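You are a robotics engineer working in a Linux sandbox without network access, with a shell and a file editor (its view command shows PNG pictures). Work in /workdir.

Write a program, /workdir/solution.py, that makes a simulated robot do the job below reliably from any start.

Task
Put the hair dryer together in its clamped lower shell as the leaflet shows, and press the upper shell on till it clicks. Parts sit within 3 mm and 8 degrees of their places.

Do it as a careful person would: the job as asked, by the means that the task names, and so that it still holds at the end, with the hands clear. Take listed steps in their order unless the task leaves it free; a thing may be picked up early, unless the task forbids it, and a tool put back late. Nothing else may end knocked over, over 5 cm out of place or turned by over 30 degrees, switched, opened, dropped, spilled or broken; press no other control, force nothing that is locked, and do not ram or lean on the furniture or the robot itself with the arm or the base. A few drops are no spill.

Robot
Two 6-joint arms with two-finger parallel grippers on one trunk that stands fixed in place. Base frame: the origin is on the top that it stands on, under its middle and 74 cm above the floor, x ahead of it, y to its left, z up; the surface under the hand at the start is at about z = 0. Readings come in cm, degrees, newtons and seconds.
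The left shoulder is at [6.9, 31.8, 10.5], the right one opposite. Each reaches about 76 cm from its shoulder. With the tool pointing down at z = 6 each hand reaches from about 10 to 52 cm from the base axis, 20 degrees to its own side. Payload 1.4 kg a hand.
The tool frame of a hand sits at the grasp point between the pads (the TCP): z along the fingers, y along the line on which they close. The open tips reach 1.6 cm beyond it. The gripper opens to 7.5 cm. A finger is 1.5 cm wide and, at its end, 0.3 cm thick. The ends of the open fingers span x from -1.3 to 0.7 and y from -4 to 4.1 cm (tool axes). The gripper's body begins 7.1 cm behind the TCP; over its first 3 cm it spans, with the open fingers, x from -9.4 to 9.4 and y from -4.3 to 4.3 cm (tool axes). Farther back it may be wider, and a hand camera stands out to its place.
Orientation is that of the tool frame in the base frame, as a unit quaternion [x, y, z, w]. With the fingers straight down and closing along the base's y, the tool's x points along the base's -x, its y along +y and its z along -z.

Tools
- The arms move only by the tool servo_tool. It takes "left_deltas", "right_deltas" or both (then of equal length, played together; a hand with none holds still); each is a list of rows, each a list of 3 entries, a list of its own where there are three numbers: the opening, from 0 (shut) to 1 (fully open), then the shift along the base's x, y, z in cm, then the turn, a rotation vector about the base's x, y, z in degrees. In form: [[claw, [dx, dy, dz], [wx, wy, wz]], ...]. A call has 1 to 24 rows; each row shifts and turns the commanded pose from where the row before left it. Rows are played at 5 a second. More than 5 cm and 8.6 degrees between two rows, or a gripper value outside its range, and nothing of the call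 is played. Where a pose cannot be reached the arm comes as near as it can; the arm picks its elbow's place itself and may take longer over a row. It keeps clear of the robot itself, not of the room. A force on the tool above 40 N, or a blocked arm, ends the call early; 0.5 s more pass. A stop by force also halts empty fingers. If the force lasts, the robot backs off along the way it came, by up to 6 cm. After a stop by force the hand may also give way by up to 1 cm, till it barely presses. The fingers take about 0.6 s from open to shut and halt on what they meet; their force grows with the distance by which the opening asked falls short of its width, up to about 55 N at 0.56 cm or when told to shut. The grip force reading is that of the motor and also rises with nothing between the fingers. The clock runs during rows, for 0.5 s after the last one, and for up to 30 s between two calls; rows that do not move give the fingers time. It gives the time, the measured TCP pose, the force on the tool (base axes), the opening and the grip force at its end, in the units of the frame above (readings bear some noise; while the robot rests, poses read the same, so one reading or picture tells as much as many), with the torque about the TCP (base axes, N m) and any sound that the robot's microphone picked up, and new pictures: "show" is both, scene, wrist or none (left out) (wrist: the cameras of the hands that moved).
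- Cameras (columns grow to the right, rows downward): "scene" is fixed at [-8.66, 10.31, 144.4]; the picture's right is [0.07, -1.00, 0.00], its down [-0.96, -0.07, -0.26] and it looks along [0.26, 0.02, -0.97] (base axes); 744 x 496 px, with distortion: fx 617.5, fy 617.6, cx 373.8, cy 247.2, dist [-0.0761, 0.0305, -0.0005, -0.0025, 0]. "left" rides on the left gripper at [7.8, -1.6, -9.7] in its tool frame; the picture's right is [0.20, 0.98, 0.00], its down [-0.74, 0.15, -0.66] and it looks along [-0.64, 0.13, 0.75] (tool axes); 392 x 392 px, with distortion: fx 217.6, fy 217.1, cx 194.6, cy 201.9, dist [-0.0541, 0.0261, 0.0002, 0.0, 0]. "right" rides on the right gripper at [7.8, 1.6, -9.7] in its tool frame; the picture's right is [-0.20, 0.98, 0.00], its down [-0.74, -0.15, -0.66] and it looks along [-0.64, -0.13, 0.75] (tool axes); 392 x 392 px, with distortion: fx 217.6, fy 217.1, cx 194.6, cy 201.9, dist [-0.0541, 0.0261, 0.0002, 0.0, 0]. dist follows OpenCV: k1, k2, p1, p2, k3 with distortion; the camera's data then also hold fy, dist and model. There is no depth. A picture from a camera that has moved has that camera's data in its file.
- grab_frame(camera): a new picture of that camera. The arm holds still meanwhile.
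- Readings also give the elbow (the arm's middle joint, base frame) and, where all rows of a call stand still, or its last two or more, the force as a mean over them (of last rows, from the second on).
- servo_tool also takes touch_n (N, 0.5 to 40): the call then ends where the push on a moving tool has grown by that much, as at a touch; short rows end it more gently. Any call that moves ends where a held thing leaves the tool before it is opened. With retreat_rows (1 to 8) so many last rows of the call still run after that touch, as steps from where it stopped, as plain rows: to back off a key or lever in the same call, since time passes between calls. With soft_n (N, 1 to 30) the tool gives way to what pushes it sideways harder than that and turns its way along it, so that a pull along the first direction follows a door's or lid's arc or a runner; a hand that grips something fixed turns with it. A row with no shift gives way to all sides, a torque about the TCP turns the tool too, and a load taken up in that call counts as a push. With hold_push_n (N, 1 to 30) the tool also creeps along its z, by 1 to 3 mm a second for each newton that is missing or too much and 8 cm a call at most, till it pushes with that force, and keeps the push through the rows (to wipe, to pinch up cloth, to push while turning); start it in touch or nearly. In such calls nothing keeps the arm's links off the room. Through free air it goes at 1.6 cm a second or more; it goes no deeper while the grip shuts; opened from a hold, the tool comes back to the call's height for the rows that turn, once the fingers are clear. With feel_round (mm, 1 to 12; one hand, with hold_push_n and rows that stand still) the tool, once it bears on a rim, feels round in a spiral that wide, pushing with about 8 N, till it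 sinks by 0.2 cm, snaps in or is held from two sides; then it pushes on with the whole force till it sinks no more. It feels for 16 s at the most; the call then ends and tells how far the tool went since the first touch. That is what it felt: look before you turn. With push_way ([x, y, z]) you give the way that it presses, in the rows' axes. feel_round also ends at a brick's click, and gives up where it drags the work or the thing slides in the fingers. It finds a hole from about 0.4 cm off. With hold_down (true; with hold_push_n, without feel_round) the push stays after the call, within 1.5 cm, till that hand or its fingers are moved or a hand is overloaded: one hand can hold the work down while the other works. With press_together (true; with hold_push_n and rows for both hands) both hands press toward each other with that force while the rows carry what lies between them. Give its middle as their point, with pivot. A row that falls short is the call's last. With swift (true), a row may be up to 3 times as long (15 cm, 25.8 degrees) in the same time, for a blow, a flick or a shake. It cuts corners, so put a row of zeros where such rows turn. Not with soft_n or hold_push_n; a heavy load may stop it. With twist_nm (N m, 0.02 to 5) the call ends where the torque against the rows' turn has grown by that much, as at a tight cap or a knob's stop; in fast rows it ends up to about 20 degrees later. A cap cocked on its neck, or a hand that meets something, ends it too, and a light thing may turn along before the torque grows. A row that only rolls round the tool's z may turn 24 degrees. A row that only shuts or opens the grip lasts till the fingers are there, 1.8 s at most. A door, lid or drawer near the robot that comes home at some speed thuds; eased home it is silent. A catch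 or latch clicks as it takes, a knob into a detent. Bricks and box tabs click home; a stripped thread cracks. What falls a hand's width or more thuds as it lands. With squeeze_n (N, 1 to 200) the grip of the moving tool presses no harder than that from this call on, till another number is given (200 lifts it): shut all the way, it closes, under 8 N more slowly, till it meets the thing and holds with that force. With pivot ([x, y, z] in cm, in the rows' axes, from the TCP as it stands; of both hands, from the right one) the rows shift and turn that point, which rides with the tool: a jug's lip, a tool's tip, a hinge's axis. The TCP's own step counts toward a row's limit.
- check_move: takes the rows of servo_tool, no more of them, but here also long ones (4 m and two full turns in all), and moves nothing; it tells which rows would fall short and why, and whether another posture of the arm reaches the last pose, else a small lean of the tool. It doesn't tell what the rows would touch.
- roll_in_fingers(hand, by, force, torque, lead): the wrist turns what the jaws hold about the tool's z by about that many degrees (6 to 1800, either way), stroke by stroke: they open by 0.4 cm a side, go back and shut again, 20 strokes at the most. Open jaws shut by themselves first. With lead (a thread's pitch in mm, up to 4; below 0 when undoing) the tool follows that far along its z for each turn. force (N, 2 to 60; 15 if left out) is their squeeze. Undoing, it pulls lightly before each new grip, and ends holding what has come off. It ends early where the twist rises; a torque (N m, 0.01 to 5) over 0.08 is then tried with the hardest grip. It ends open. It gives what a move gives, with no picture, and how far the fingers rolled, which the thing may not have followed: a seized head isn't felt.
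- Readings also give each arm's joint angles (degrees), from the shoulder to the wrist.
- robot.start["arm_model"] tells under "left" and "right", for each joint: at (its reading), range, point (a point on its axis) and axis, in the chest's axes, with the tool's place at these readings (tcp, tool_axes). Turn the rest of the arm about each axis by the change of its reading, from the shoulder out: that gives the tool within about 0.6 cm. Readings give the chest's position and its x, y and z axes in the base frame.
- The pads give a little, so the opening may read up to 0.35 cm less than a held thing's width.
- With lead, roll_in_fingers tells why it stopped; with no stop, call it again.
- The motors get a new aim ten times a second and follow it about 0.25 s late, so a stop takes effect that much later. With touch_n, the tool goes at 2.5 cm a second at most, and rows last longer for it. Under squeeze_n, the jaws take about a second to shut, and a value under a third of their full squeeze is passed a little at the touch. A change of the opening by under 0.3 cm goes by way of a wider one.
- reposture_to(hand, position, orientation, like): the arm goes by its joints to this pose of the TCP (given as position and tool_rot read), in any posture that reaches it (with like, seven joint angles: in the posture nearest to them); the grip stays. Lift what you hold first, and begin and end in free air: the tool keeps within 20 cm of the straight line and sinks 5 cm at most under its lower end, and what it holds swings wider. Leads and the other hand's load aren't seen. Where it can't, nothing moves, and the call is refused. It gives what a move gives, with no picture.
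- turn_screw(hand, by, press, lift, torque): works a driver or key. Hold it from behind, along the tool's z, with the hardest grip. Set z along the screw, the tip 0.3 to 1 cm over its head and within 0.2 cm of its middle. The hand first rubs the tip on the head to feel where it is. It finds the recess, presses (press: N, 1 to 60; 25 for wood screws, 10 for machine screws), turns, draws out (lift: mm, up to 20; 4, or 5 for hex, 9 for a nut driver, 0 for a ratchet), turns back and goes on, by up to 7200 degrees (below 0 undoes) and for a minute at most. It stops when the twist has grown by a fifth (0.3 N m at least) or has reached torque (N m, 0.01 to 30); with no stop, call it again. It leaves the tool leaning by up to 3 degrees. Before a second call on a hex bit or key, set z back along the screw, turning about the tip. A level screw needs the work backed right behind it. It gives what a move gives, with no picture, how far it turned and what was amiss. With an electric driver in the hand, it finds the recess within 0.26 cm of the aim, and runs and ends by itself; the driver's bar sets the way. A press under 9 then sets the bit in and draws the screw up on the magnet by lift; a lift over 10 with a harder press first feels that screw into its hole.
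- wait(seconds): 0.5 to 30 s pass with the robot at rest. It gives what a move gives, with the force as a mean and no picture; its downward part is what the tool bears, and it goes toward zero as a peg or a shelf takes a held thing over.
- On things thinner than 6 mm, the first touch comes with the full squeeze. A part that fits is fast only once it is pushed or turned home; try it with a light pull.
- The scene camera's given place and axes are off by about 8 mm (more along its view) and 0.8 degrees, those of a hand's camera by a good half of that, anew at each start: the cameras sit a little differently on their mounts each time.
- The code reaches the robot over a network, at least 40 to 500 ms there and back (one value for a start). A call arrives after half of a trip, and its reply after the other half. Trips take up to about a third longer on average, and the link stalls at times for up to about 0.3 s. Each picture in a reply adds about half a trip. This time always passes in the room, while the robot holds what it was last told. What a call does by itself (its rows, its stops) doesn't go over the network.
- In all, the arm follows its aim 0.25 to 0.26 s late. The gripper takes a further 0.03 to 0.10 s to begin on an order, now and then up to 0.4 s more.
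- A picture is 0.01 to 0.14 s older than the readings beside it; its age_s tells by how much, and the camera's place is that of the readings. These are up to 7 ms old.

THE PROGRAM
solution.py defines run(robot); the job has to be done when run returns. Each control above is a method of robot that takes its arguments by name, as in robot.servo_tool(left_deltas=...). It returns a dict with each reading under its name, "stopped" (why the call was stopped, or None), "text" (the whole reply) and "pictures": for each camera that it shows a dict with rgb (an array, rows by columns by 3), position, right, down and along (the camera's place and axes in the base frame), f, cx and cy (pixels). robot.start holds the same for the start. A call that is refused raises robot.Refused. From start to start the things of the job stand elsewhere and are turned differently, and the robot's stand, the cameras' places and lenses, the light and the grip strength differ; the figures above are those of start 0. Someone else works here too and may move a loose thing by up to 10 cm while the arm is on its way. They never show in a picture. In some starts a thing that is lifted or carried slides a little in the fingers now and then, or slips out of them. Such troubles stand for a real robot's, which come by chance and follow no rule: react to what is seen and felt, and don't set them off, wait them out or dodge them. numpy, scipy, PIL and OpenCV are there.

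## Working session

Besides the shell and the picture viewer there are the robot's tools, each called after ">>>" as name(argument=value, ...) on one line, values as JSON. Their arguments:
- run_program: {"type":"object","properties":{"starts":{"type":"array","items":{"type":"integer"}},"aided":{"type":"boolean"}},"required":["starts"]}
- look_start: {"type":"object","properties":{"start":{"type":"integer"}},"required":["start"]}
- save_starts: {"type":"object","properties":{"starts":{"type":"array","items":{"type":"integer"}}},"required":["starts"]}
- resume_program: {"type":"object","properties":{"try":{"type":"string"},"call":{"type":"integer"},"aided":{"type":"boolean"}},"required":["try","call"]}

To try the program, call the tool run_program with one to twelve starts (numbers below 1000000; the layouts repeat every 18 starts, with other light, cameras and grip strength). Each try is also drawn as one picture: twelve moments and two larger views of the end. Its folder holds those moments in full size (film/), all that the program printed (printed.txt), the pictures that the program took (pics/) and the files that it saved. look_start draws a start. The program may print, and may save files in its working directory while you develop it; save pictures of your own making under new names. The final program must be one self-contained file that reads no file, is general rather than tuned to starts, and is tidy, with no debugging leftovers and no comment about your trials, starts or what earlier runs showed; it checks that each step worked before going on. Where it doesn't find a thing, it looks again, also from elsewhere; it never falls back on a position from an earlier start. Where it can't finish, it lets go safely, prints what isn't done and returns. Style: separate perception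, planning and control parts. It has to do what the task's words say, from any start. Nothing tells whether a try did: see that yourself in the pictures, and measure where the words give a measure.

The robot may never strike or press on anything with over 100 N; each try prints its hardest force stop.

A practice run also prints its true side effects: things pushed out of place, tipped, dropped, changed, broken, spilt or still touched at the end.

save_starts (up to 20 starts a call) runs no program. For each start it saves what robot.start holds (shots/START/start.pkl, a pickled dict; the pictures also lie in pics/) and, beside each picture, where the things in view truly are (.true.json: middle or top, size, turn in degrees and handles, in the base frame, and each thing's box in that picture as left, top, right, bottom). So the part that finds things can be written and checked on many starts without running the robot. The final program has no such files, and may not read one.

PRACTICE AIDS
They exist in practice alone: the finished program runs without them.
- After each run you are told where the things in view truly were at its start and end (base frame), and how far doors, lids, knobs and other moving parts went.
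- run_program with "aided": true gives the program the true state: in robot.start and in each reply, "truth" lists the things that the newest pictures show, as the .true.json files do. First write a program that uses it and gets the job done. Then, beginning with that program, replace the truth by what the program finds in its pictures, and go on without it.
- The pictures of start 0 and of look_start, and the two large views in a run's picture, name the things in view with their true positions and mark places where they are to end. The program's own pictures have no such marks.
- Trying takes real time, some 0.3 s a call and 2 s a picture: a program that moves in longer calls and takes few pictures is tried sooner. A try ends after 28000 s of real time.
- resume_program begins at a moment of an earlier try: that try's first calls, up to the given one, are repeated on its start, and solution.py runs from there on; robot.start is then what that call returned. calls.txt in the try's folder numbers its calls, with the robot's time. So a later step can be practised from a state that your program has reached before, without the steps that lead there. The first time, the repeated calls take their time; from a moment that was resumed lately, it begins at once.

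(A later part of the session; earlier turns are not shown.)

>>> run_program(starts=[130,131,132,133,134,135,136,137,138,139])

```text
start 130: the program ran to its end; ended at 962 s after 647 calls; force stops 0; side effects: none; picture: runs/035_start130/film.png
truly, at the start (base frame, cm): nozzle grille middle [31.5, 39.0, 3.0], turned -90.0 degrees; lint filter middle [32.5, 44.0, 4.1], turned -90.0 degrees; intake grille middle [32.5, 49.0, 4.1], turned -90.0 degrees; heater coil middle [44.3, 62.3, 2.6], turned -125.0 degrees; fan motor middle [23.9, 55.7, 3.6], turned -176.0 degrees; cool-air button middle [8.2, 8.2, 1.6], turned 179.0 degrees; heat switch middle [19.1, 1.1, 1.6], turned 45.0 degrees; speed switch middle [55.8, -15.6, 1.6], turned -6.0 degrees; capacitor middle [40.7, 2.9, 1.1], turned -29.0 degrees; cord sleeve middle [32.7, -32.7, 1.2], turned -83.0 degrees; upper dryer shell middle [40.1, -15.5, 2.2], turned -90.0 degrees; clean sled middle [30.0, 91.0, 1.6], turned -90.0 degrees; taped drive lid middle [42.1, 87.0, 2.5], turned -90.0 degrees
truly, at the end (base frame, cm): cool-air button middle [34.9, 19.4, 5.5], turned -91.0 degrees; heat switch middle [32.6, 19.4, 5.5], turned 90.0 degrees; speed switch middle [30.3, 19.4, 5.5], turned 90.0 degrees; upper dryer shell middle [34.2, 23.1, 7.2], turned -90.0 degrees; leaflet middle [60.7, 18.9, 13.3], turned -93.0 degrees
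The hair dryer is assembled and its upper shell has clicked home.

start 131: the program ran to its end; ended at 923 s after 682 calls; force stops 0; side effects: none; picture: runs/035_start131/film.png
truly, at the start (base frame, cm): nozzle grille middle [31.5, 39.0, 3.0], turned -90.0 degrees; lint filter middle [32.5, 44.0, 4.1], turned -90.0 degrees; intake grille middle [32.5, 49.0, 4.1], turned -90.0 degrees; heater coil middle [20.8, 58.3, 2.6], turned -60.0 degrees; fan motor middle [59.2, 54.9, 3.6], turned 96.0 degrees; cool-air button middle [28.4, 6.9, 1.6], turned 131.0 degrees; heat switch middle [28.5, -30.7, 1.7], turned 138.0 degrees; speed switch middle [41.1, 9.6, 1.6], turned -124.0 degrees; capacitor middle [31.2, 25.9, 1.7], turned -91.0 degrees; cord sleeve middle [15.2, -17.3, 1.2], turned -29.0 degrees; upper dryer shell middle [41.1, -16.6, 2.2], turned -89.0 degrees; clean sled middle [30.0, 91.0, 1.6], turned -90.0 degrees; taped drive lid middle [42.1, 87.0, 2.5], turned -90.0 degrees
truly, at the end (base frame, cm): cool-air button middle [34.9, 19.4, 5.5], turned -91.0 degrees; heat switch middle [32.6, 19.4, 5.5], turned 90.0 degrees; speed switch middle [30.3, 19.4, 5.5], turned -90.0 degrees; cord sleeve middle [24.2, 19.4, 5.2], turned -90.0 degrees; upper dryer shell middle [34.1, 23.1, 7.2], turned -90.0 degrees; leaflet middle [59.4, 17.9, 13.3], turned -97.0 degrees
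cord sleeve: the right hand fell short
The hair dryer is assembled and its upper shell has clicked home.

start 132: the program ran to its end; ended at 872 s after 661 calls; force stops 0; side effects: none; picture: runs/035_start132/film.png
truly, at the start (base frame, cm): nozzle grille middle [31.5, 39.0, 3.0], turned -90.0 degrees; lint filter middle [32.5, 44.0, 4.1], turned -90.0 degrees; intake grille middle [32.5, 49.0, 4.1], turned -90.0 degrees; fan motor middle [44.7, 56.8, 3.6], turned 40.0 degrees; cool-air button middle [32.4, -36.4, 1.6], turned -142.0 degrees; heat switch middle [18.3, 21.6, 1.6], turned -144.0 degrees; speed switch middle [27.5, -34.2, 1.6], turned -160.0 degrees; capacitor middle [37.9, 7.6, 1.1], turned -71.0 degrees; cord sleeve middle [15.8, -29.0, 1.2], turned 107.0 degrees; upper dryer shell middle [51.7, -19.1, 2.2], turned -4.0 degrees; clean sled middle [30.0, 91.0, 1.6], turned -90.0 degrees; taped drive lid middle [42.1, 87.0, 2.5], turned -90.0 degrees
truly, at the end (base frame, cm): nozzle grille middle [40.5, 31.3, 5.1], turned -90.0 degrees; cool-air button middle [34.9, 19.4, 5.5], turned -89.0 degrees; heat switch middle [32.6, 19.4, 5.5], turned 90.0 degrees; speed switch middle [30.3, 19.4, 5.5], turned 90.0 degrees; cord sleeve middle [24.2, 19.4, 5.2], turned -90.0 degrees; upper dryer shell middle [34.2, 23.1, 7.2], turned -90.0 degrees; leaflet middle [61.4, 19.3, 13.3], turned -89.0 degrees
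The hair dryer is assembled and its upper shell has clicked home.

start 133: the program ran to its end; ended at 964 s after 660 calls; force stops 0; side effects: none; picture: runs/035_start133/film.png
truly, at the start (base frame, cm): lint filter middle [27.5, 39.0, 4.1], turned -90.0 degrees; intake grille middle [27.5, 44.0, 4.1], turned -90.0 degrees; heater coil middle [23.6, 23.6, 3.2], turned 8.0 degrees; fan motor middle [26.1, 55.4, 3.6], turned -74.0 degrees; cool-air button middle [17.2, 1.5, 1.6], turned 151.0 degrees; heat switch middle [26.2, -37.7, 1.6], turned -163.0 degrees; speed switch middle [19.7, -11.7, 1.6], turned 179.0 degrees; capacitor middle [43.3, -34.8, 1.4], turned -82.0 degrees; cord sleeve middle [35.3, 2.0, 1.2], turned -66.0 degrees; upper dryer shell middle [48.7, -19.4, 2.2], turned -95.0 degrees; leaflet middle [56.0, 15.7, 13.3], turned -88.0 degrees
truly, at the end (base frame, cm): cool-air button middle [29.9, 14.4, 5.5], turned -90.0 degrees; heat switch middle [27.6, 14.4, 5.5], turned -90.0 degrees; speed switch middle [25.3, 14.4, 5.5], turned -90.0 degrees; cord sleeve middle [19.2, 14.5, 5.2], turned -90.0 degrees; upper dryer shell middle [29.2, 18.1, 7.2], turned -90.0 degrees; leaflet middle [56.0, 15.7, 13.3], turned -88.0 degrees
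The hair dryer is assembled and its upper shell has clicked home.

start 134: the program ran to its end; ended at 953 s after 634 calls; force stops 0; side effects: none; picture: runs/035_start134/film.png
truly, at the start (base frame, cm): nozzle grille middle [31.5, 39.0, 3.0], turned -90.0 degrees; lint filter middle [32.5, 44.0, 4.1], turned -90.0 degrees; intake grille middle [32.5, 49.0, 4.1], turned -90.0 degrees; heater coil middle [57.9, 52.5, 2.6], turned -144.0 degrees; fan motor middle [16.2, 24.5, 3.6], turned -25.0 degrees; cool-air button middle [18.6, 5.1, 1.6], turned -31.0 degrees; heat switch middle [49.1, 8.4, 1.6], turned -74.0 degrees; speed switch middle [35.7, 3.8, 1.6], turned 146.0 degrees; capacitor middle [27.7, -33.2, 1.1], turned 134.0 degrees; cord sleeve middle [23.8, -14.3, 1.2], turned 134.0 degrees; upper dryer shell middle [49.0, -21.7, 2.2], turned 15.0 degrees; taped drive lid middle [42.1, 87.0, 2.5], turned -90.0 degrees
truly, at the end (base frame, cm): intake grille middle [40.5, 15.0, 5.2], turned -90.0 degrees; cool-air button middle [34.9, 19.4, 5.5], turned 90.0 degrees; heat switch middle [32.6, 19.4, 5.5], turned -90.0 degrees; speed switch middle [30.3, 19.4, 5.5], turned 90.0 degrees; cord sleeve middle [24.2, 19.4, 5.2], turned -89.0 degrees; upper dryer shell middle [34.1, 23.1, 7.2], turned -90.0 degrees; leaflet middle [61.7, 20.2, 13.3], turned -90.0 degrees
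The hair dryer is assembled and its upper shell has clicked home.

start 135: the program ran to its end; ended at 1860 s after 1404 calls; force stops 0; side effects: none; picture: runs/035_start135/film.png
truly, at the start (base frame, cm): nozzle grille middle [21.0, 1.5, 3.0], turned 0.0 degrees; lint filter middle [16.0, 2.5, 4.1], turned 0.0 degrees; intake grille middle [11.0, 2.5, 4.1], turned 0.0 degrees; heater coil middle [16.4, 22.8, 2.6], turned 65.0 degrees; fan motor middle [23.1, -13.4, 3.6], turned 96.0 degrees; cool-air button middle [59.3, -17.2, 1.6], turned -42.0 degrees; heat switch middle [44.9, -14.9, 1.6], turned -133.0 degrees; speed switch middle [55.3, 0.0, 1.6], turned 4.0 degrees; capacitor middle [62.3, 9.7, 1.1], turned 115.0 degrees; cord sleeve middle [56.5, 17.9, 1.2], turned 39.0 degrees; upper dryer shell middle [84.9, 15.0, 2.2], turned 136.0 degrees; leaflet middle [43.3, 33.8, 13.3], turned -3.0 degrees
truly, at the end (base frame, cm): intake grille middle [44.9, 10.5, 5.1], turned 0.0 degrees; cool-air button middle [40.6, 4.9, 5.5], turned 1.0 degrees; heat switch middle [40.6, 2.6, 5.5], turned 0.0 degrees; speed switch middle [40.6, 0.3, 5.5], turned 180.0 degrees; capacitor middle [40.6, -2.2, 5.0], turned -180.0 degrees; cord sleeve middle [40.5, -5.7, 5.2], turned 0.0 degrees; upper dryer shell middle [36.9, 4.2, 7.2], turned -1.0 degrees; leaflet middle [43.3, 33.8, 13.3], turned -3.0 degrees
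heater coil: stopped in row 9 (left hand): the held thing left the tool; the commanded pose is now the measured one
heater coil: the heater coil did not go in
heater coil: the heater coil did not go in
The hair dryer is assembled and its upper shell has clicked home.

start 136: the program ran to its end; ended at 975 s after 687 calls; force stops 0; side effects: none; picture: runs/035_start136/film.png
truly, at the start (base frame, cm): nozzle grille middle [26.5, 44.0, 3.0], turned -90.0 degrees; lint filter middle [27.5, 49.0, 4.1], turned -90.0 degrees; intake grille middle [27.5, 54.0, 4.1], turned -90.0 degrees; heater coil middle [12.1, 46.7, 2.6], turned -170.0 degrees; fan motor middle [30.1, 64.2, 3.6], turned -117.0 degrees; cool-air button middle [20.2, 15.9, 1.6], turned 132.0 degrees; speed switch middle [40.7, 8.8, 1.6], turned 62.0 degrees; capacitor middle [31.9, -23.8, 1.4], turned -20.0 degrees; cord sleeve middle [16.8, -20.2, 1.2], turned 153.0 degrees; upper dryer shell middle [54.6, -13.0, 2.1], turned 99.0 degrees; leaflet middle [57.5, 23.4, 13.3], turned -91.0 degrees
truly, at the end (base frame, cm): nozzle grille middle [35.5, 36.3, 5.1], turned -90.0 degrees; cool-air button middle [29.9, 24.4, 5.5], turned 89.0 degrees; heat switch middle [27.6, 24.4, 5.5], turned 90.0 degrees; speed switch middle [25.3, 24.4, 5.5], turned 90.0 degrees; cord sleeve middle [19.2, 24.4, 5.2], turned -90.0 degrees; upper dryer shell middle [29.2, 28.1, 7.2], turned -90.0 degrees; leaflet middle [57.5, 23.4, 13.3], turned -91.0 degrees
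capacitor: stopped in row 4 (right hand): the held thing left the tool; the commanded pose is now the measured one
The hair dryer is assembled and its upper shell has clicked home.

start 137: the program ran to its end; ended at 959 s after 625 calls; force stops 0; side effects: none; picture: runs/035_start137/film.png
truly, at the start (base frame, cm): nozzle grille middle [26.5, 44.0, 3.0], turned -90.0 degrees; lint filter middle [27.5, 49.0, 4.1], turned -90.0 degrees; intake grille middle [27.5, 54.0, 4.1], turned -90.0 degrees; heater coil middle [21.1, 62.9, 2.6], turned -4.0 degrees; fan motor middle [31.7, 67.5, 3.6], turned -96.0 degrees; cool-air button middle [33.2, 4.7, 1.6], turned 65.0 degrees; heat switch middle [37.1, 4.7, 1.6], turned 8.0 degrees; speed switch middle [44.7, 28.4, 1.6], turned -129.0 degrees; capacitor middle [31.9, -16.8, 1.4], turned -101.0 degrees; cord sleeve middle [31.6, 10.4, 1.2], turned -153.0 degrees; upper dryer shell middle [51.3, -12.5, 2.1], turned -74.0 degrees; taped drive lid middle [37.1, 92.0, 2.5], turned -90.0 degrees
truly, at the end (base frame, cm): intake grille middle [35.5, 20.0, 5.2], turned -90.0 degrees; cool-air button middle [29.9, 24.4, 5.5], turned 90.0 degrees; heat switch middle [27.6, 24.4, 5.5], turned 90.0 degrees; speed switch middle [25.3, 24.4, 5.5], turned -90.0 degrees; cord sleeve middle [19.2, 24.4, 5.2], turned -90.0 degrees; upper dryer shell middle [29.1, 28.1, 7.2], turned -90.0 degrees; leaflet middle [57.4, 22.0, 13.3], turned -90.0 degrees
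The hair dryer is assembled and its upper shell has clicked home.

start 138: the program ran to its end; ended at 798 s after 602 calls; force stops 0; side effects: none; picture: runs/035_start138/film.png
truly, at the start (base frame, cm): nozzle grille middle [31.5, 39.0, 3.0], turned -90.0 degrees; lint filter middle [32.5, 44.0, 4.1], turned -90.0 degrees; intake grille middle [32.5, 49.0, 4.1], turned -90.0 degrees; heater coil middle [55.7, 49.1, 2.6], turned -82.0 degrees; fan motor middle [44.0, 50.6, 4.1], turned -90.0 degrees; cool-air button middle [34.1, 7.8, 1.6], turned -17.0 degrees; heat switch middle [40.2, 9.4, 1.6], turned 33.0 degrees; speed switch middle [43.8, 4.7, 1.6], turned -107.0 degrees; capacitor middle [18.2, 12.5, 1.1], turned -29.0 degrees; cord sleeve middle [18.2, -14.8, 1.2], turned 160.0 degrees; upper dryer shell middle [50.2, -17.8, 2.3], turned -3.0 degrees; clean sled middle [30.0, 91.0, 1.6], turned -90.0 degrees; taped drive lid middle [42.1, 87.0, 2.5], turned -90.0 degrees
truly, at the end (base frame, cm): cool-air button middle [34.9, 19.4, 5.5], turned 90.0 degrees; heat switch middle [32.6, 19.4, 5.5], turned 90.0 degrees; upper dryer shell middle [34.1, 23.1, 7.2], turned -90.0 degrees; leaflet middle [60.8, 20.3, 13.3], turned -92.0 degrees
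capacitor: the capacitor is not where it was
The hair dryer is assembled and its upper shell has clicked home.

start 139: the program ran to its end; ended at 892 s after 651 calls; force stops 0; side effects: none; picture: runs/035_start139/film.png
truly, at the start (base frame, cm): nozzle grille middle [26.5, 29.0, 3.0], turned -90.0 degrees; lint filter middle [27.5, 34.0, 4.1], turned -90.0 degrees; intake grille middle [27.5, 39.0, 4.1], turned -90.0 degrees; heater coil middle [28.3, 15.4, 3.2], turned 124.0 degrees; fan motor middle [17.0, 44.0, 3.6], turned -65.0 degrees; cool-air button middle [16.7, -22.4, 1.6], turned 71.0 degrees; heat switch middle [15.5, -1.3, 1.6], turned 173.0 degrees; speed switch middle [16.0, -27.3, 1.6], turned -41.0 degrees; capacitor middle [41.3, -37.6, 1.4], turned 94.0 degrees; cord sleeve middle [15.7, -35.0, 1.2], turned -141.0 degrees; upper dryer shell middle [35.1, -25.5, 2.2], turned -90.0 degrees; leaflet middle [55.9, 19.4, 13.3], turned -94.0 degrees
truly, at the end (base frame, cm): nozzle grille middle [35.5, 21.3, 5.1], turned -90.0 degrees; cool-air button middle [29.9, 9.4, 5.5], turned -89.0 degrees; heat switch middle [27.6, 9.4, 5.5], turned -90.0 degrees; speed switch middle [25.3, 9.4, 5.5], turned 90.0 degrees; cord sleeve middle [19.2, 9.4, 5.2], turned -90.0 degrees; upper dryer shell middle [29.1, 13.1, 7.2], turned -90.0 degrees; leaflet middle [55.9, 19.4, 13.3], turned -94.0 degrees
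fan motor: the fan motor is not where it was
The hair dryer is assembled and its upper shell has clicked home.
```

```bash
cd /workdir && rm -f tmp/a.png; python tmp/inside.py 2 035_start130:40.5:19.4:-90 035_start131:40.5:19.4:-90 035_start132:40.5:19.4:-90 035_start133:35.5:14.4:-90 035_start134:40.5:19.4:-90 035_start135:40.6:10.5:0 035_start136:35.5:24.4:-90 035_start137:35.5:24.4:-90 035_start138:40.5:19.4:-90 035_start139:35.5:9.4:-90 >/dev/null
```

```text
(no output)
```

View /workdir/tmp/a.png

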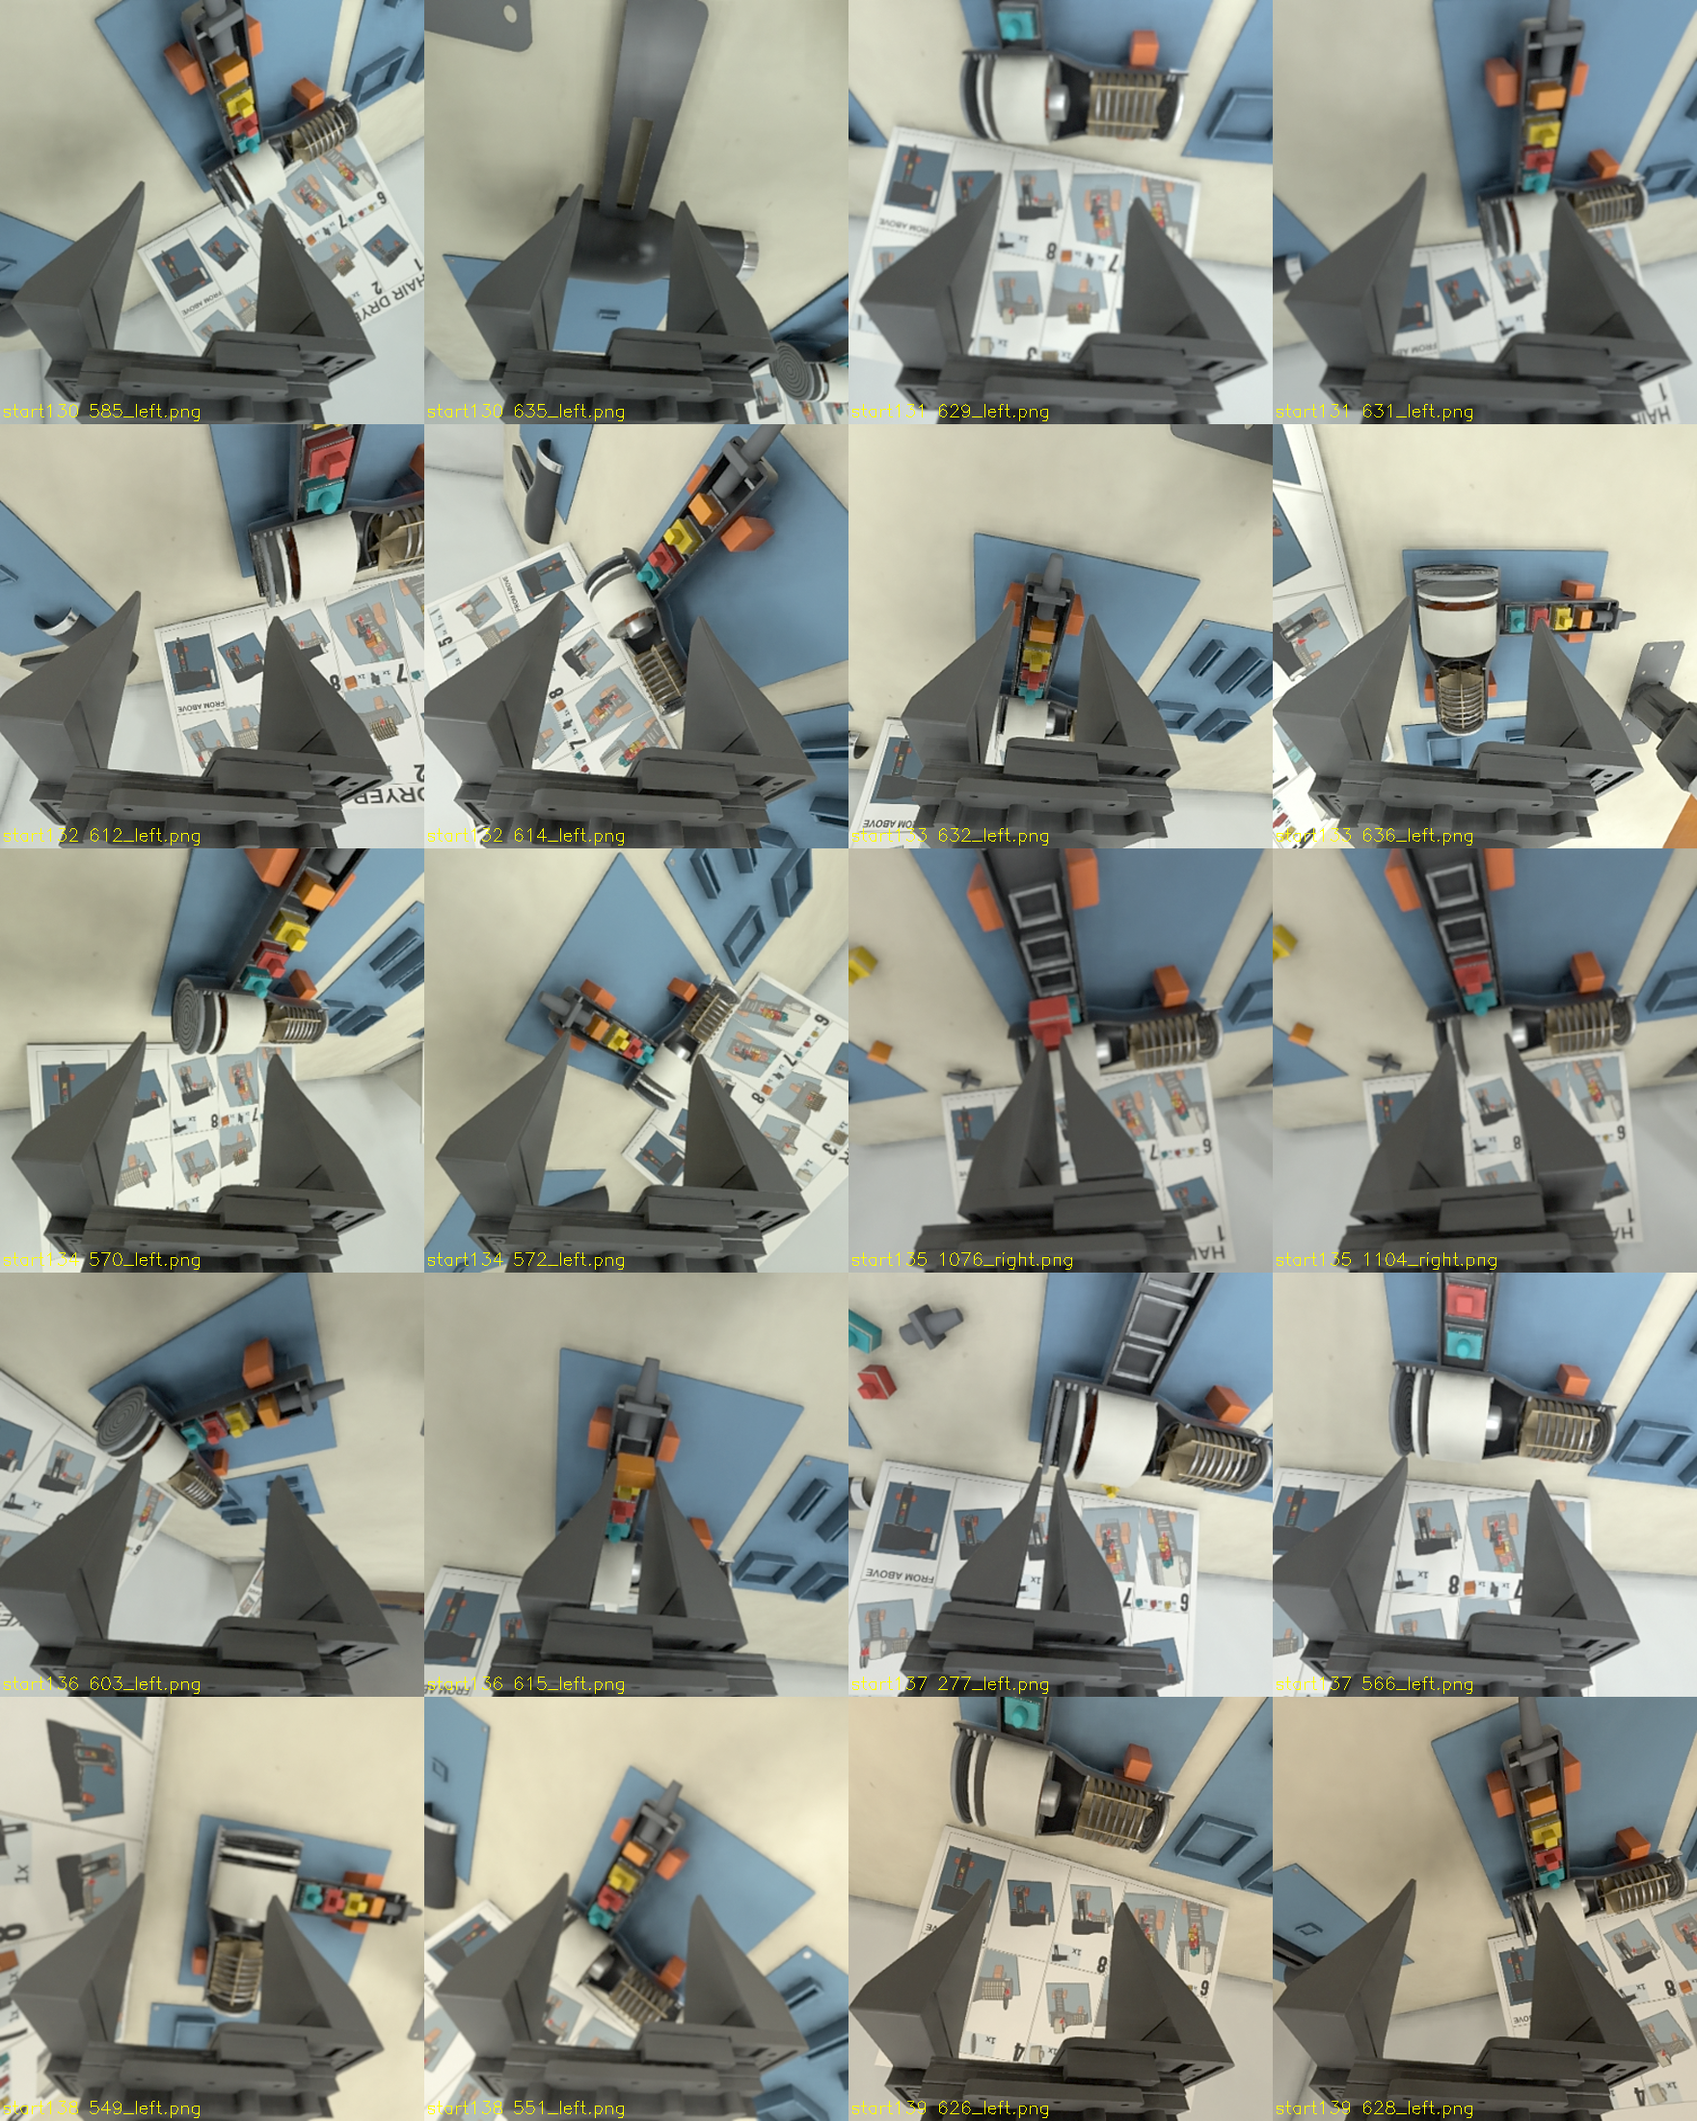

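View /workdir/runs/035_start135/film.png

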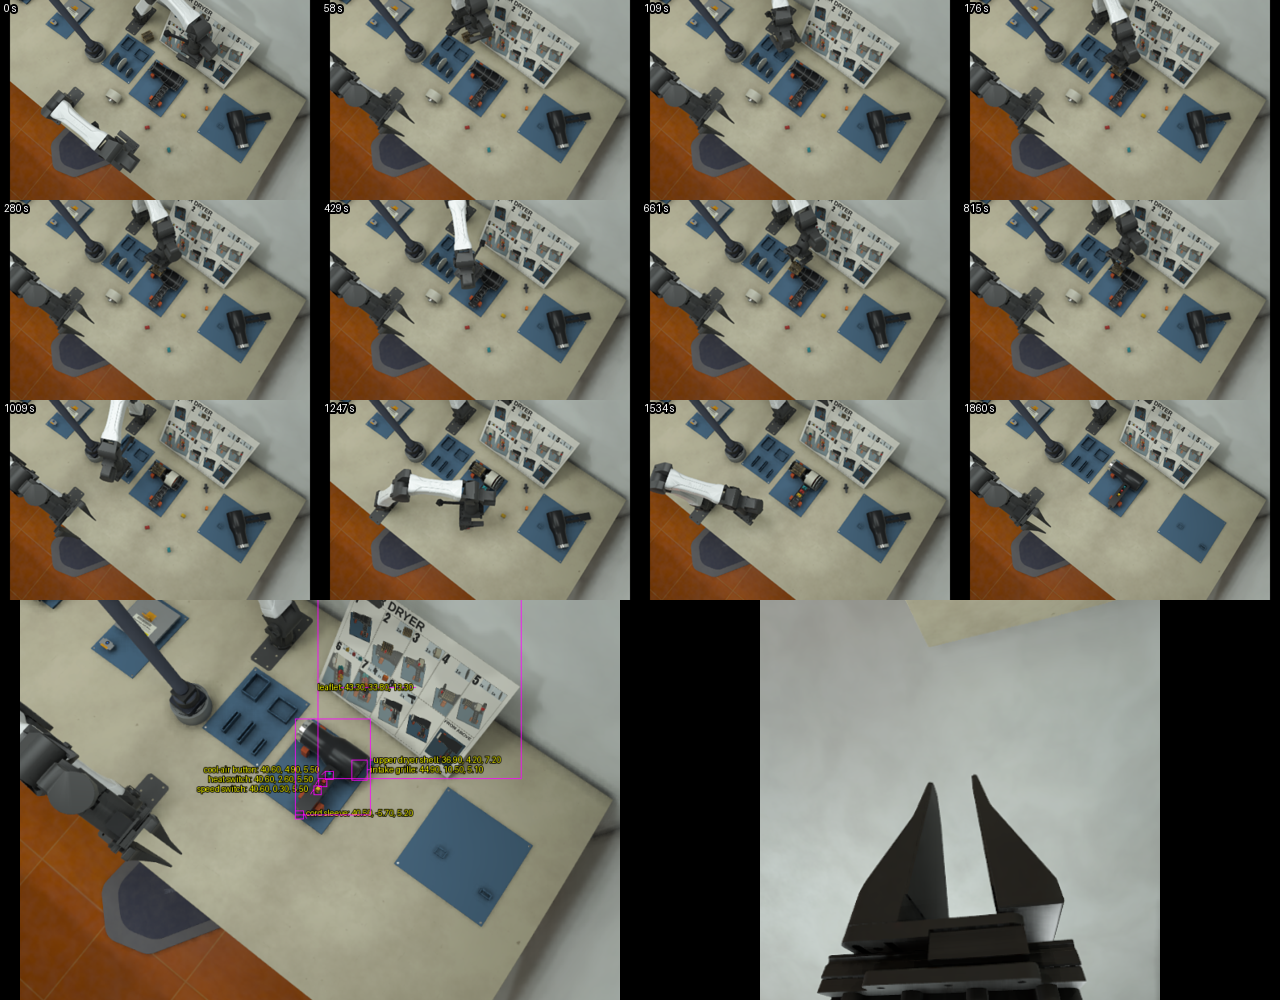

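```bash
cd /workdir && ls runs/035_start136/pics | grep png | sort -n | awk -F_ '$1>=440' | tr '\n' ' ' | sed 's/.png//g'; echo; ls runs/035_start135/pics | grep png | sort -n | awk -F_ '$1<=800' | tr '\n' ' ' | sed 's/.png//g; s/_left//g'; echo; cat > tmp/sheet2.py <<'E'
import sys, cv2, numpy as np, glob
run=sys.argv[1]; ims=[]; S=int(sys.argv[3]) if len(sys.argv)>3 else 320; k=int(sys.argv[4]) if len(sys.argv)>4 else 5
for n in sys.argv[2].split(','):
    for f in sorted(glob.glob(f'runs/{run}/pics/{int(n):03d}_*.png')):
        im=cv2.imread(f)
        if 'scene' not in f: im=im[:290,50:340]
        im=cv2.resize(im,(S,S),interpolation=cv2.INTER_CUBIC); im=((im/255.)**.7*255).astype(np.uint8); cv2.putText(im,f.split('/')[-1],(2,S-6),0,.5,(0,255,255)); ims.append(im)
ims+=[ims[0]*0]*(-len(ims)%k)
cv2.imwrite('tmp/a.png',np.vstack([np.hstack(ims[j:j+k]) for j in range(0,len(ims),k)]))
E
```

```text
440_left 459_left 462_right 464_right 469_right 471_right 477_right 480_right 486_left 488_left 494_left 496_left 506_left 508_left 515_left 531_left 534_right 536_right 545_left 547_left 556_left 559_left 566_left 586_left 588_left 590_left 592_left 594_left 596_left 598_left 601_left 603_left 607_left 610_left 615_left 617_left 623_left 637_left 639_scene 641_right 643_right 648_right 651_right 660_right 663_right 678_right 684_left 688_left 692_left 694_left 702_left 721_left 723_left 739_left 
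000 000_right 000_scene 004_scene 007 009 012 016_right 018_right 021_right 025 028 032 035 042 048 051 056 058 070 073 096 188 272 334 350 430 510 579 597 643 703 742 745 750 755 761 763 769 790 793_right 795_right 
```

```bash
cd /workdir && rm -f tmp/a.png; python tmp/sheet2.py 035_start136 508,515,531,586,588,590,592,594,596,598,601,603,607,610,615,617,623,637,702,721 330 5
```

```text
(no output)
```

View /workdir/tmp/a.png

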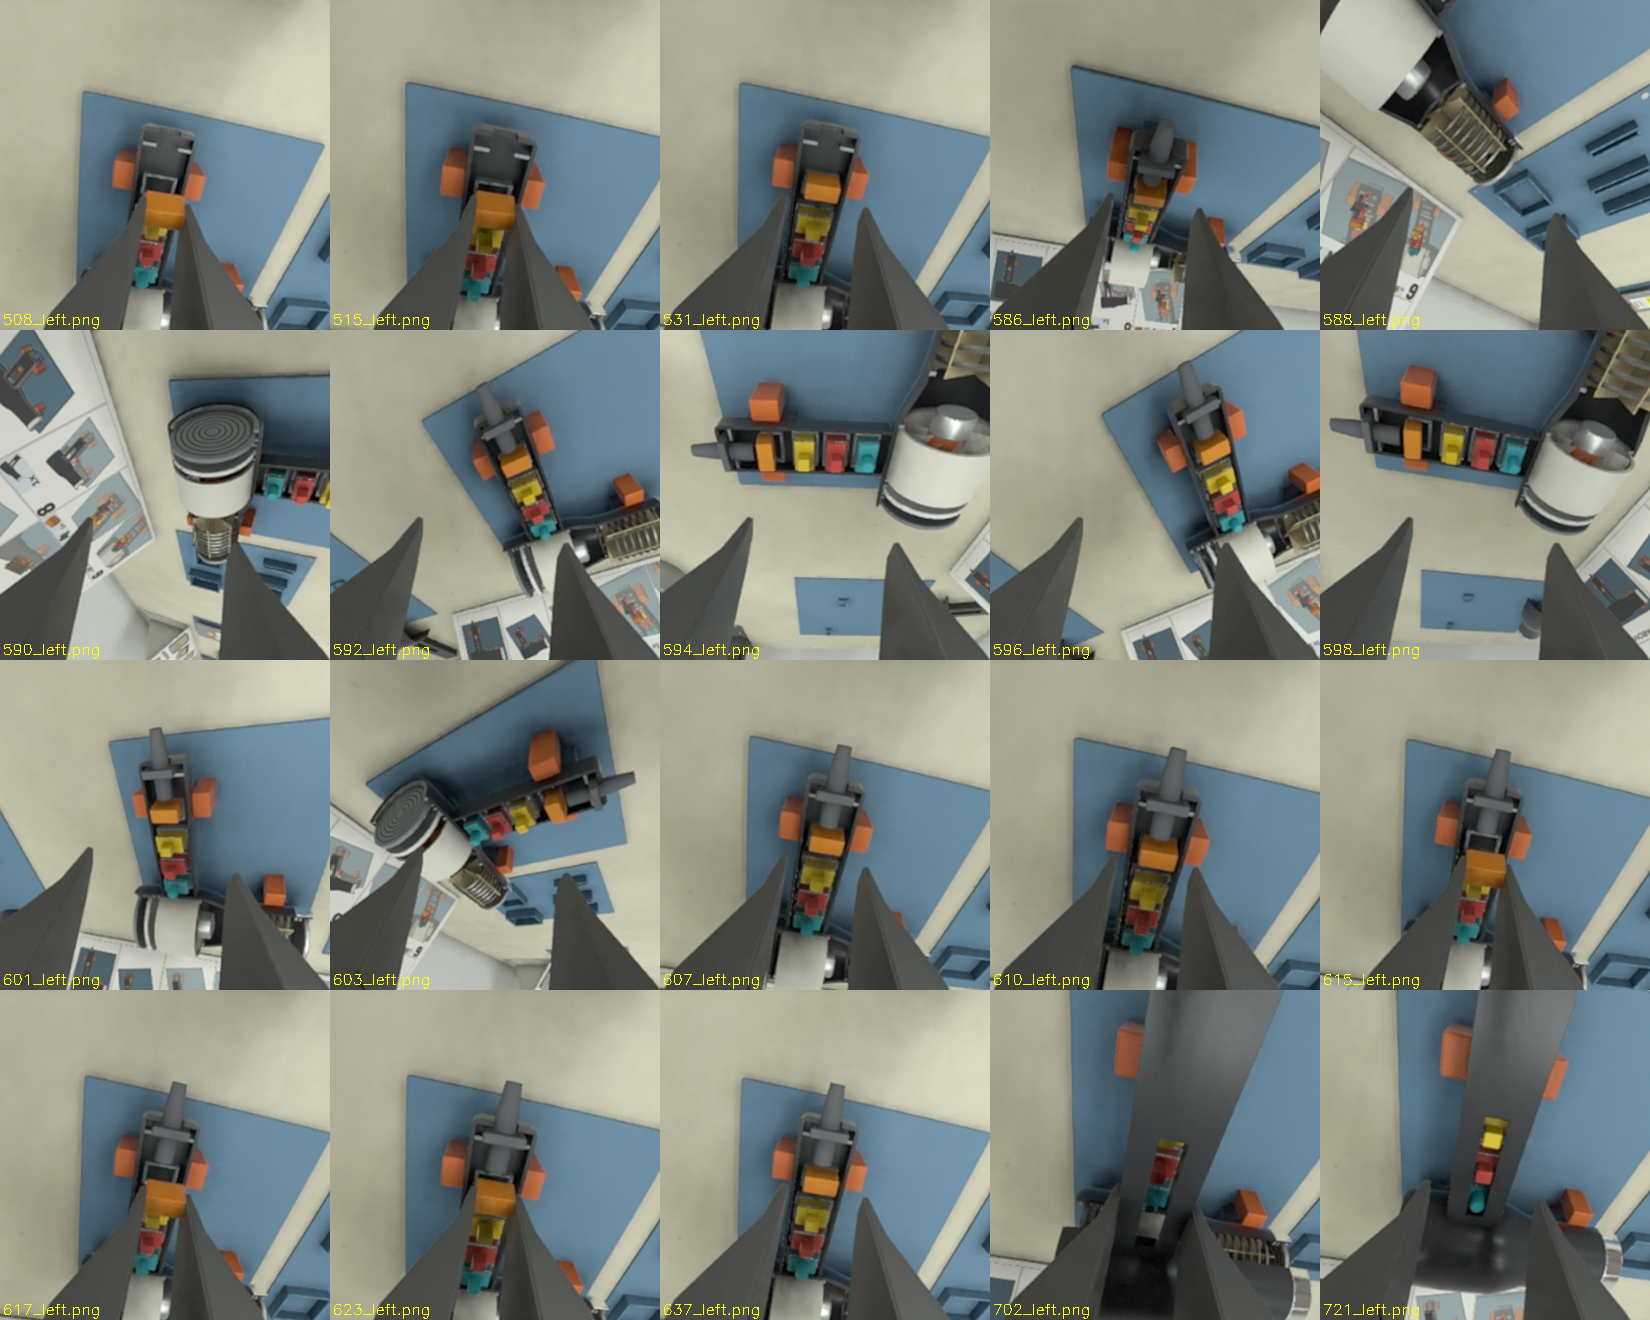

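```bash
cd /workdir && rm -f tmp/a.png; python tmp/sheet2.py 035_start135 25,28,32,35,42,48,51,56,58,70,73,96,188,272,334,350,430,510,579,597,643,703,742,745,750,755,761,763,769,790 300 6
```

```text
(no output)
```

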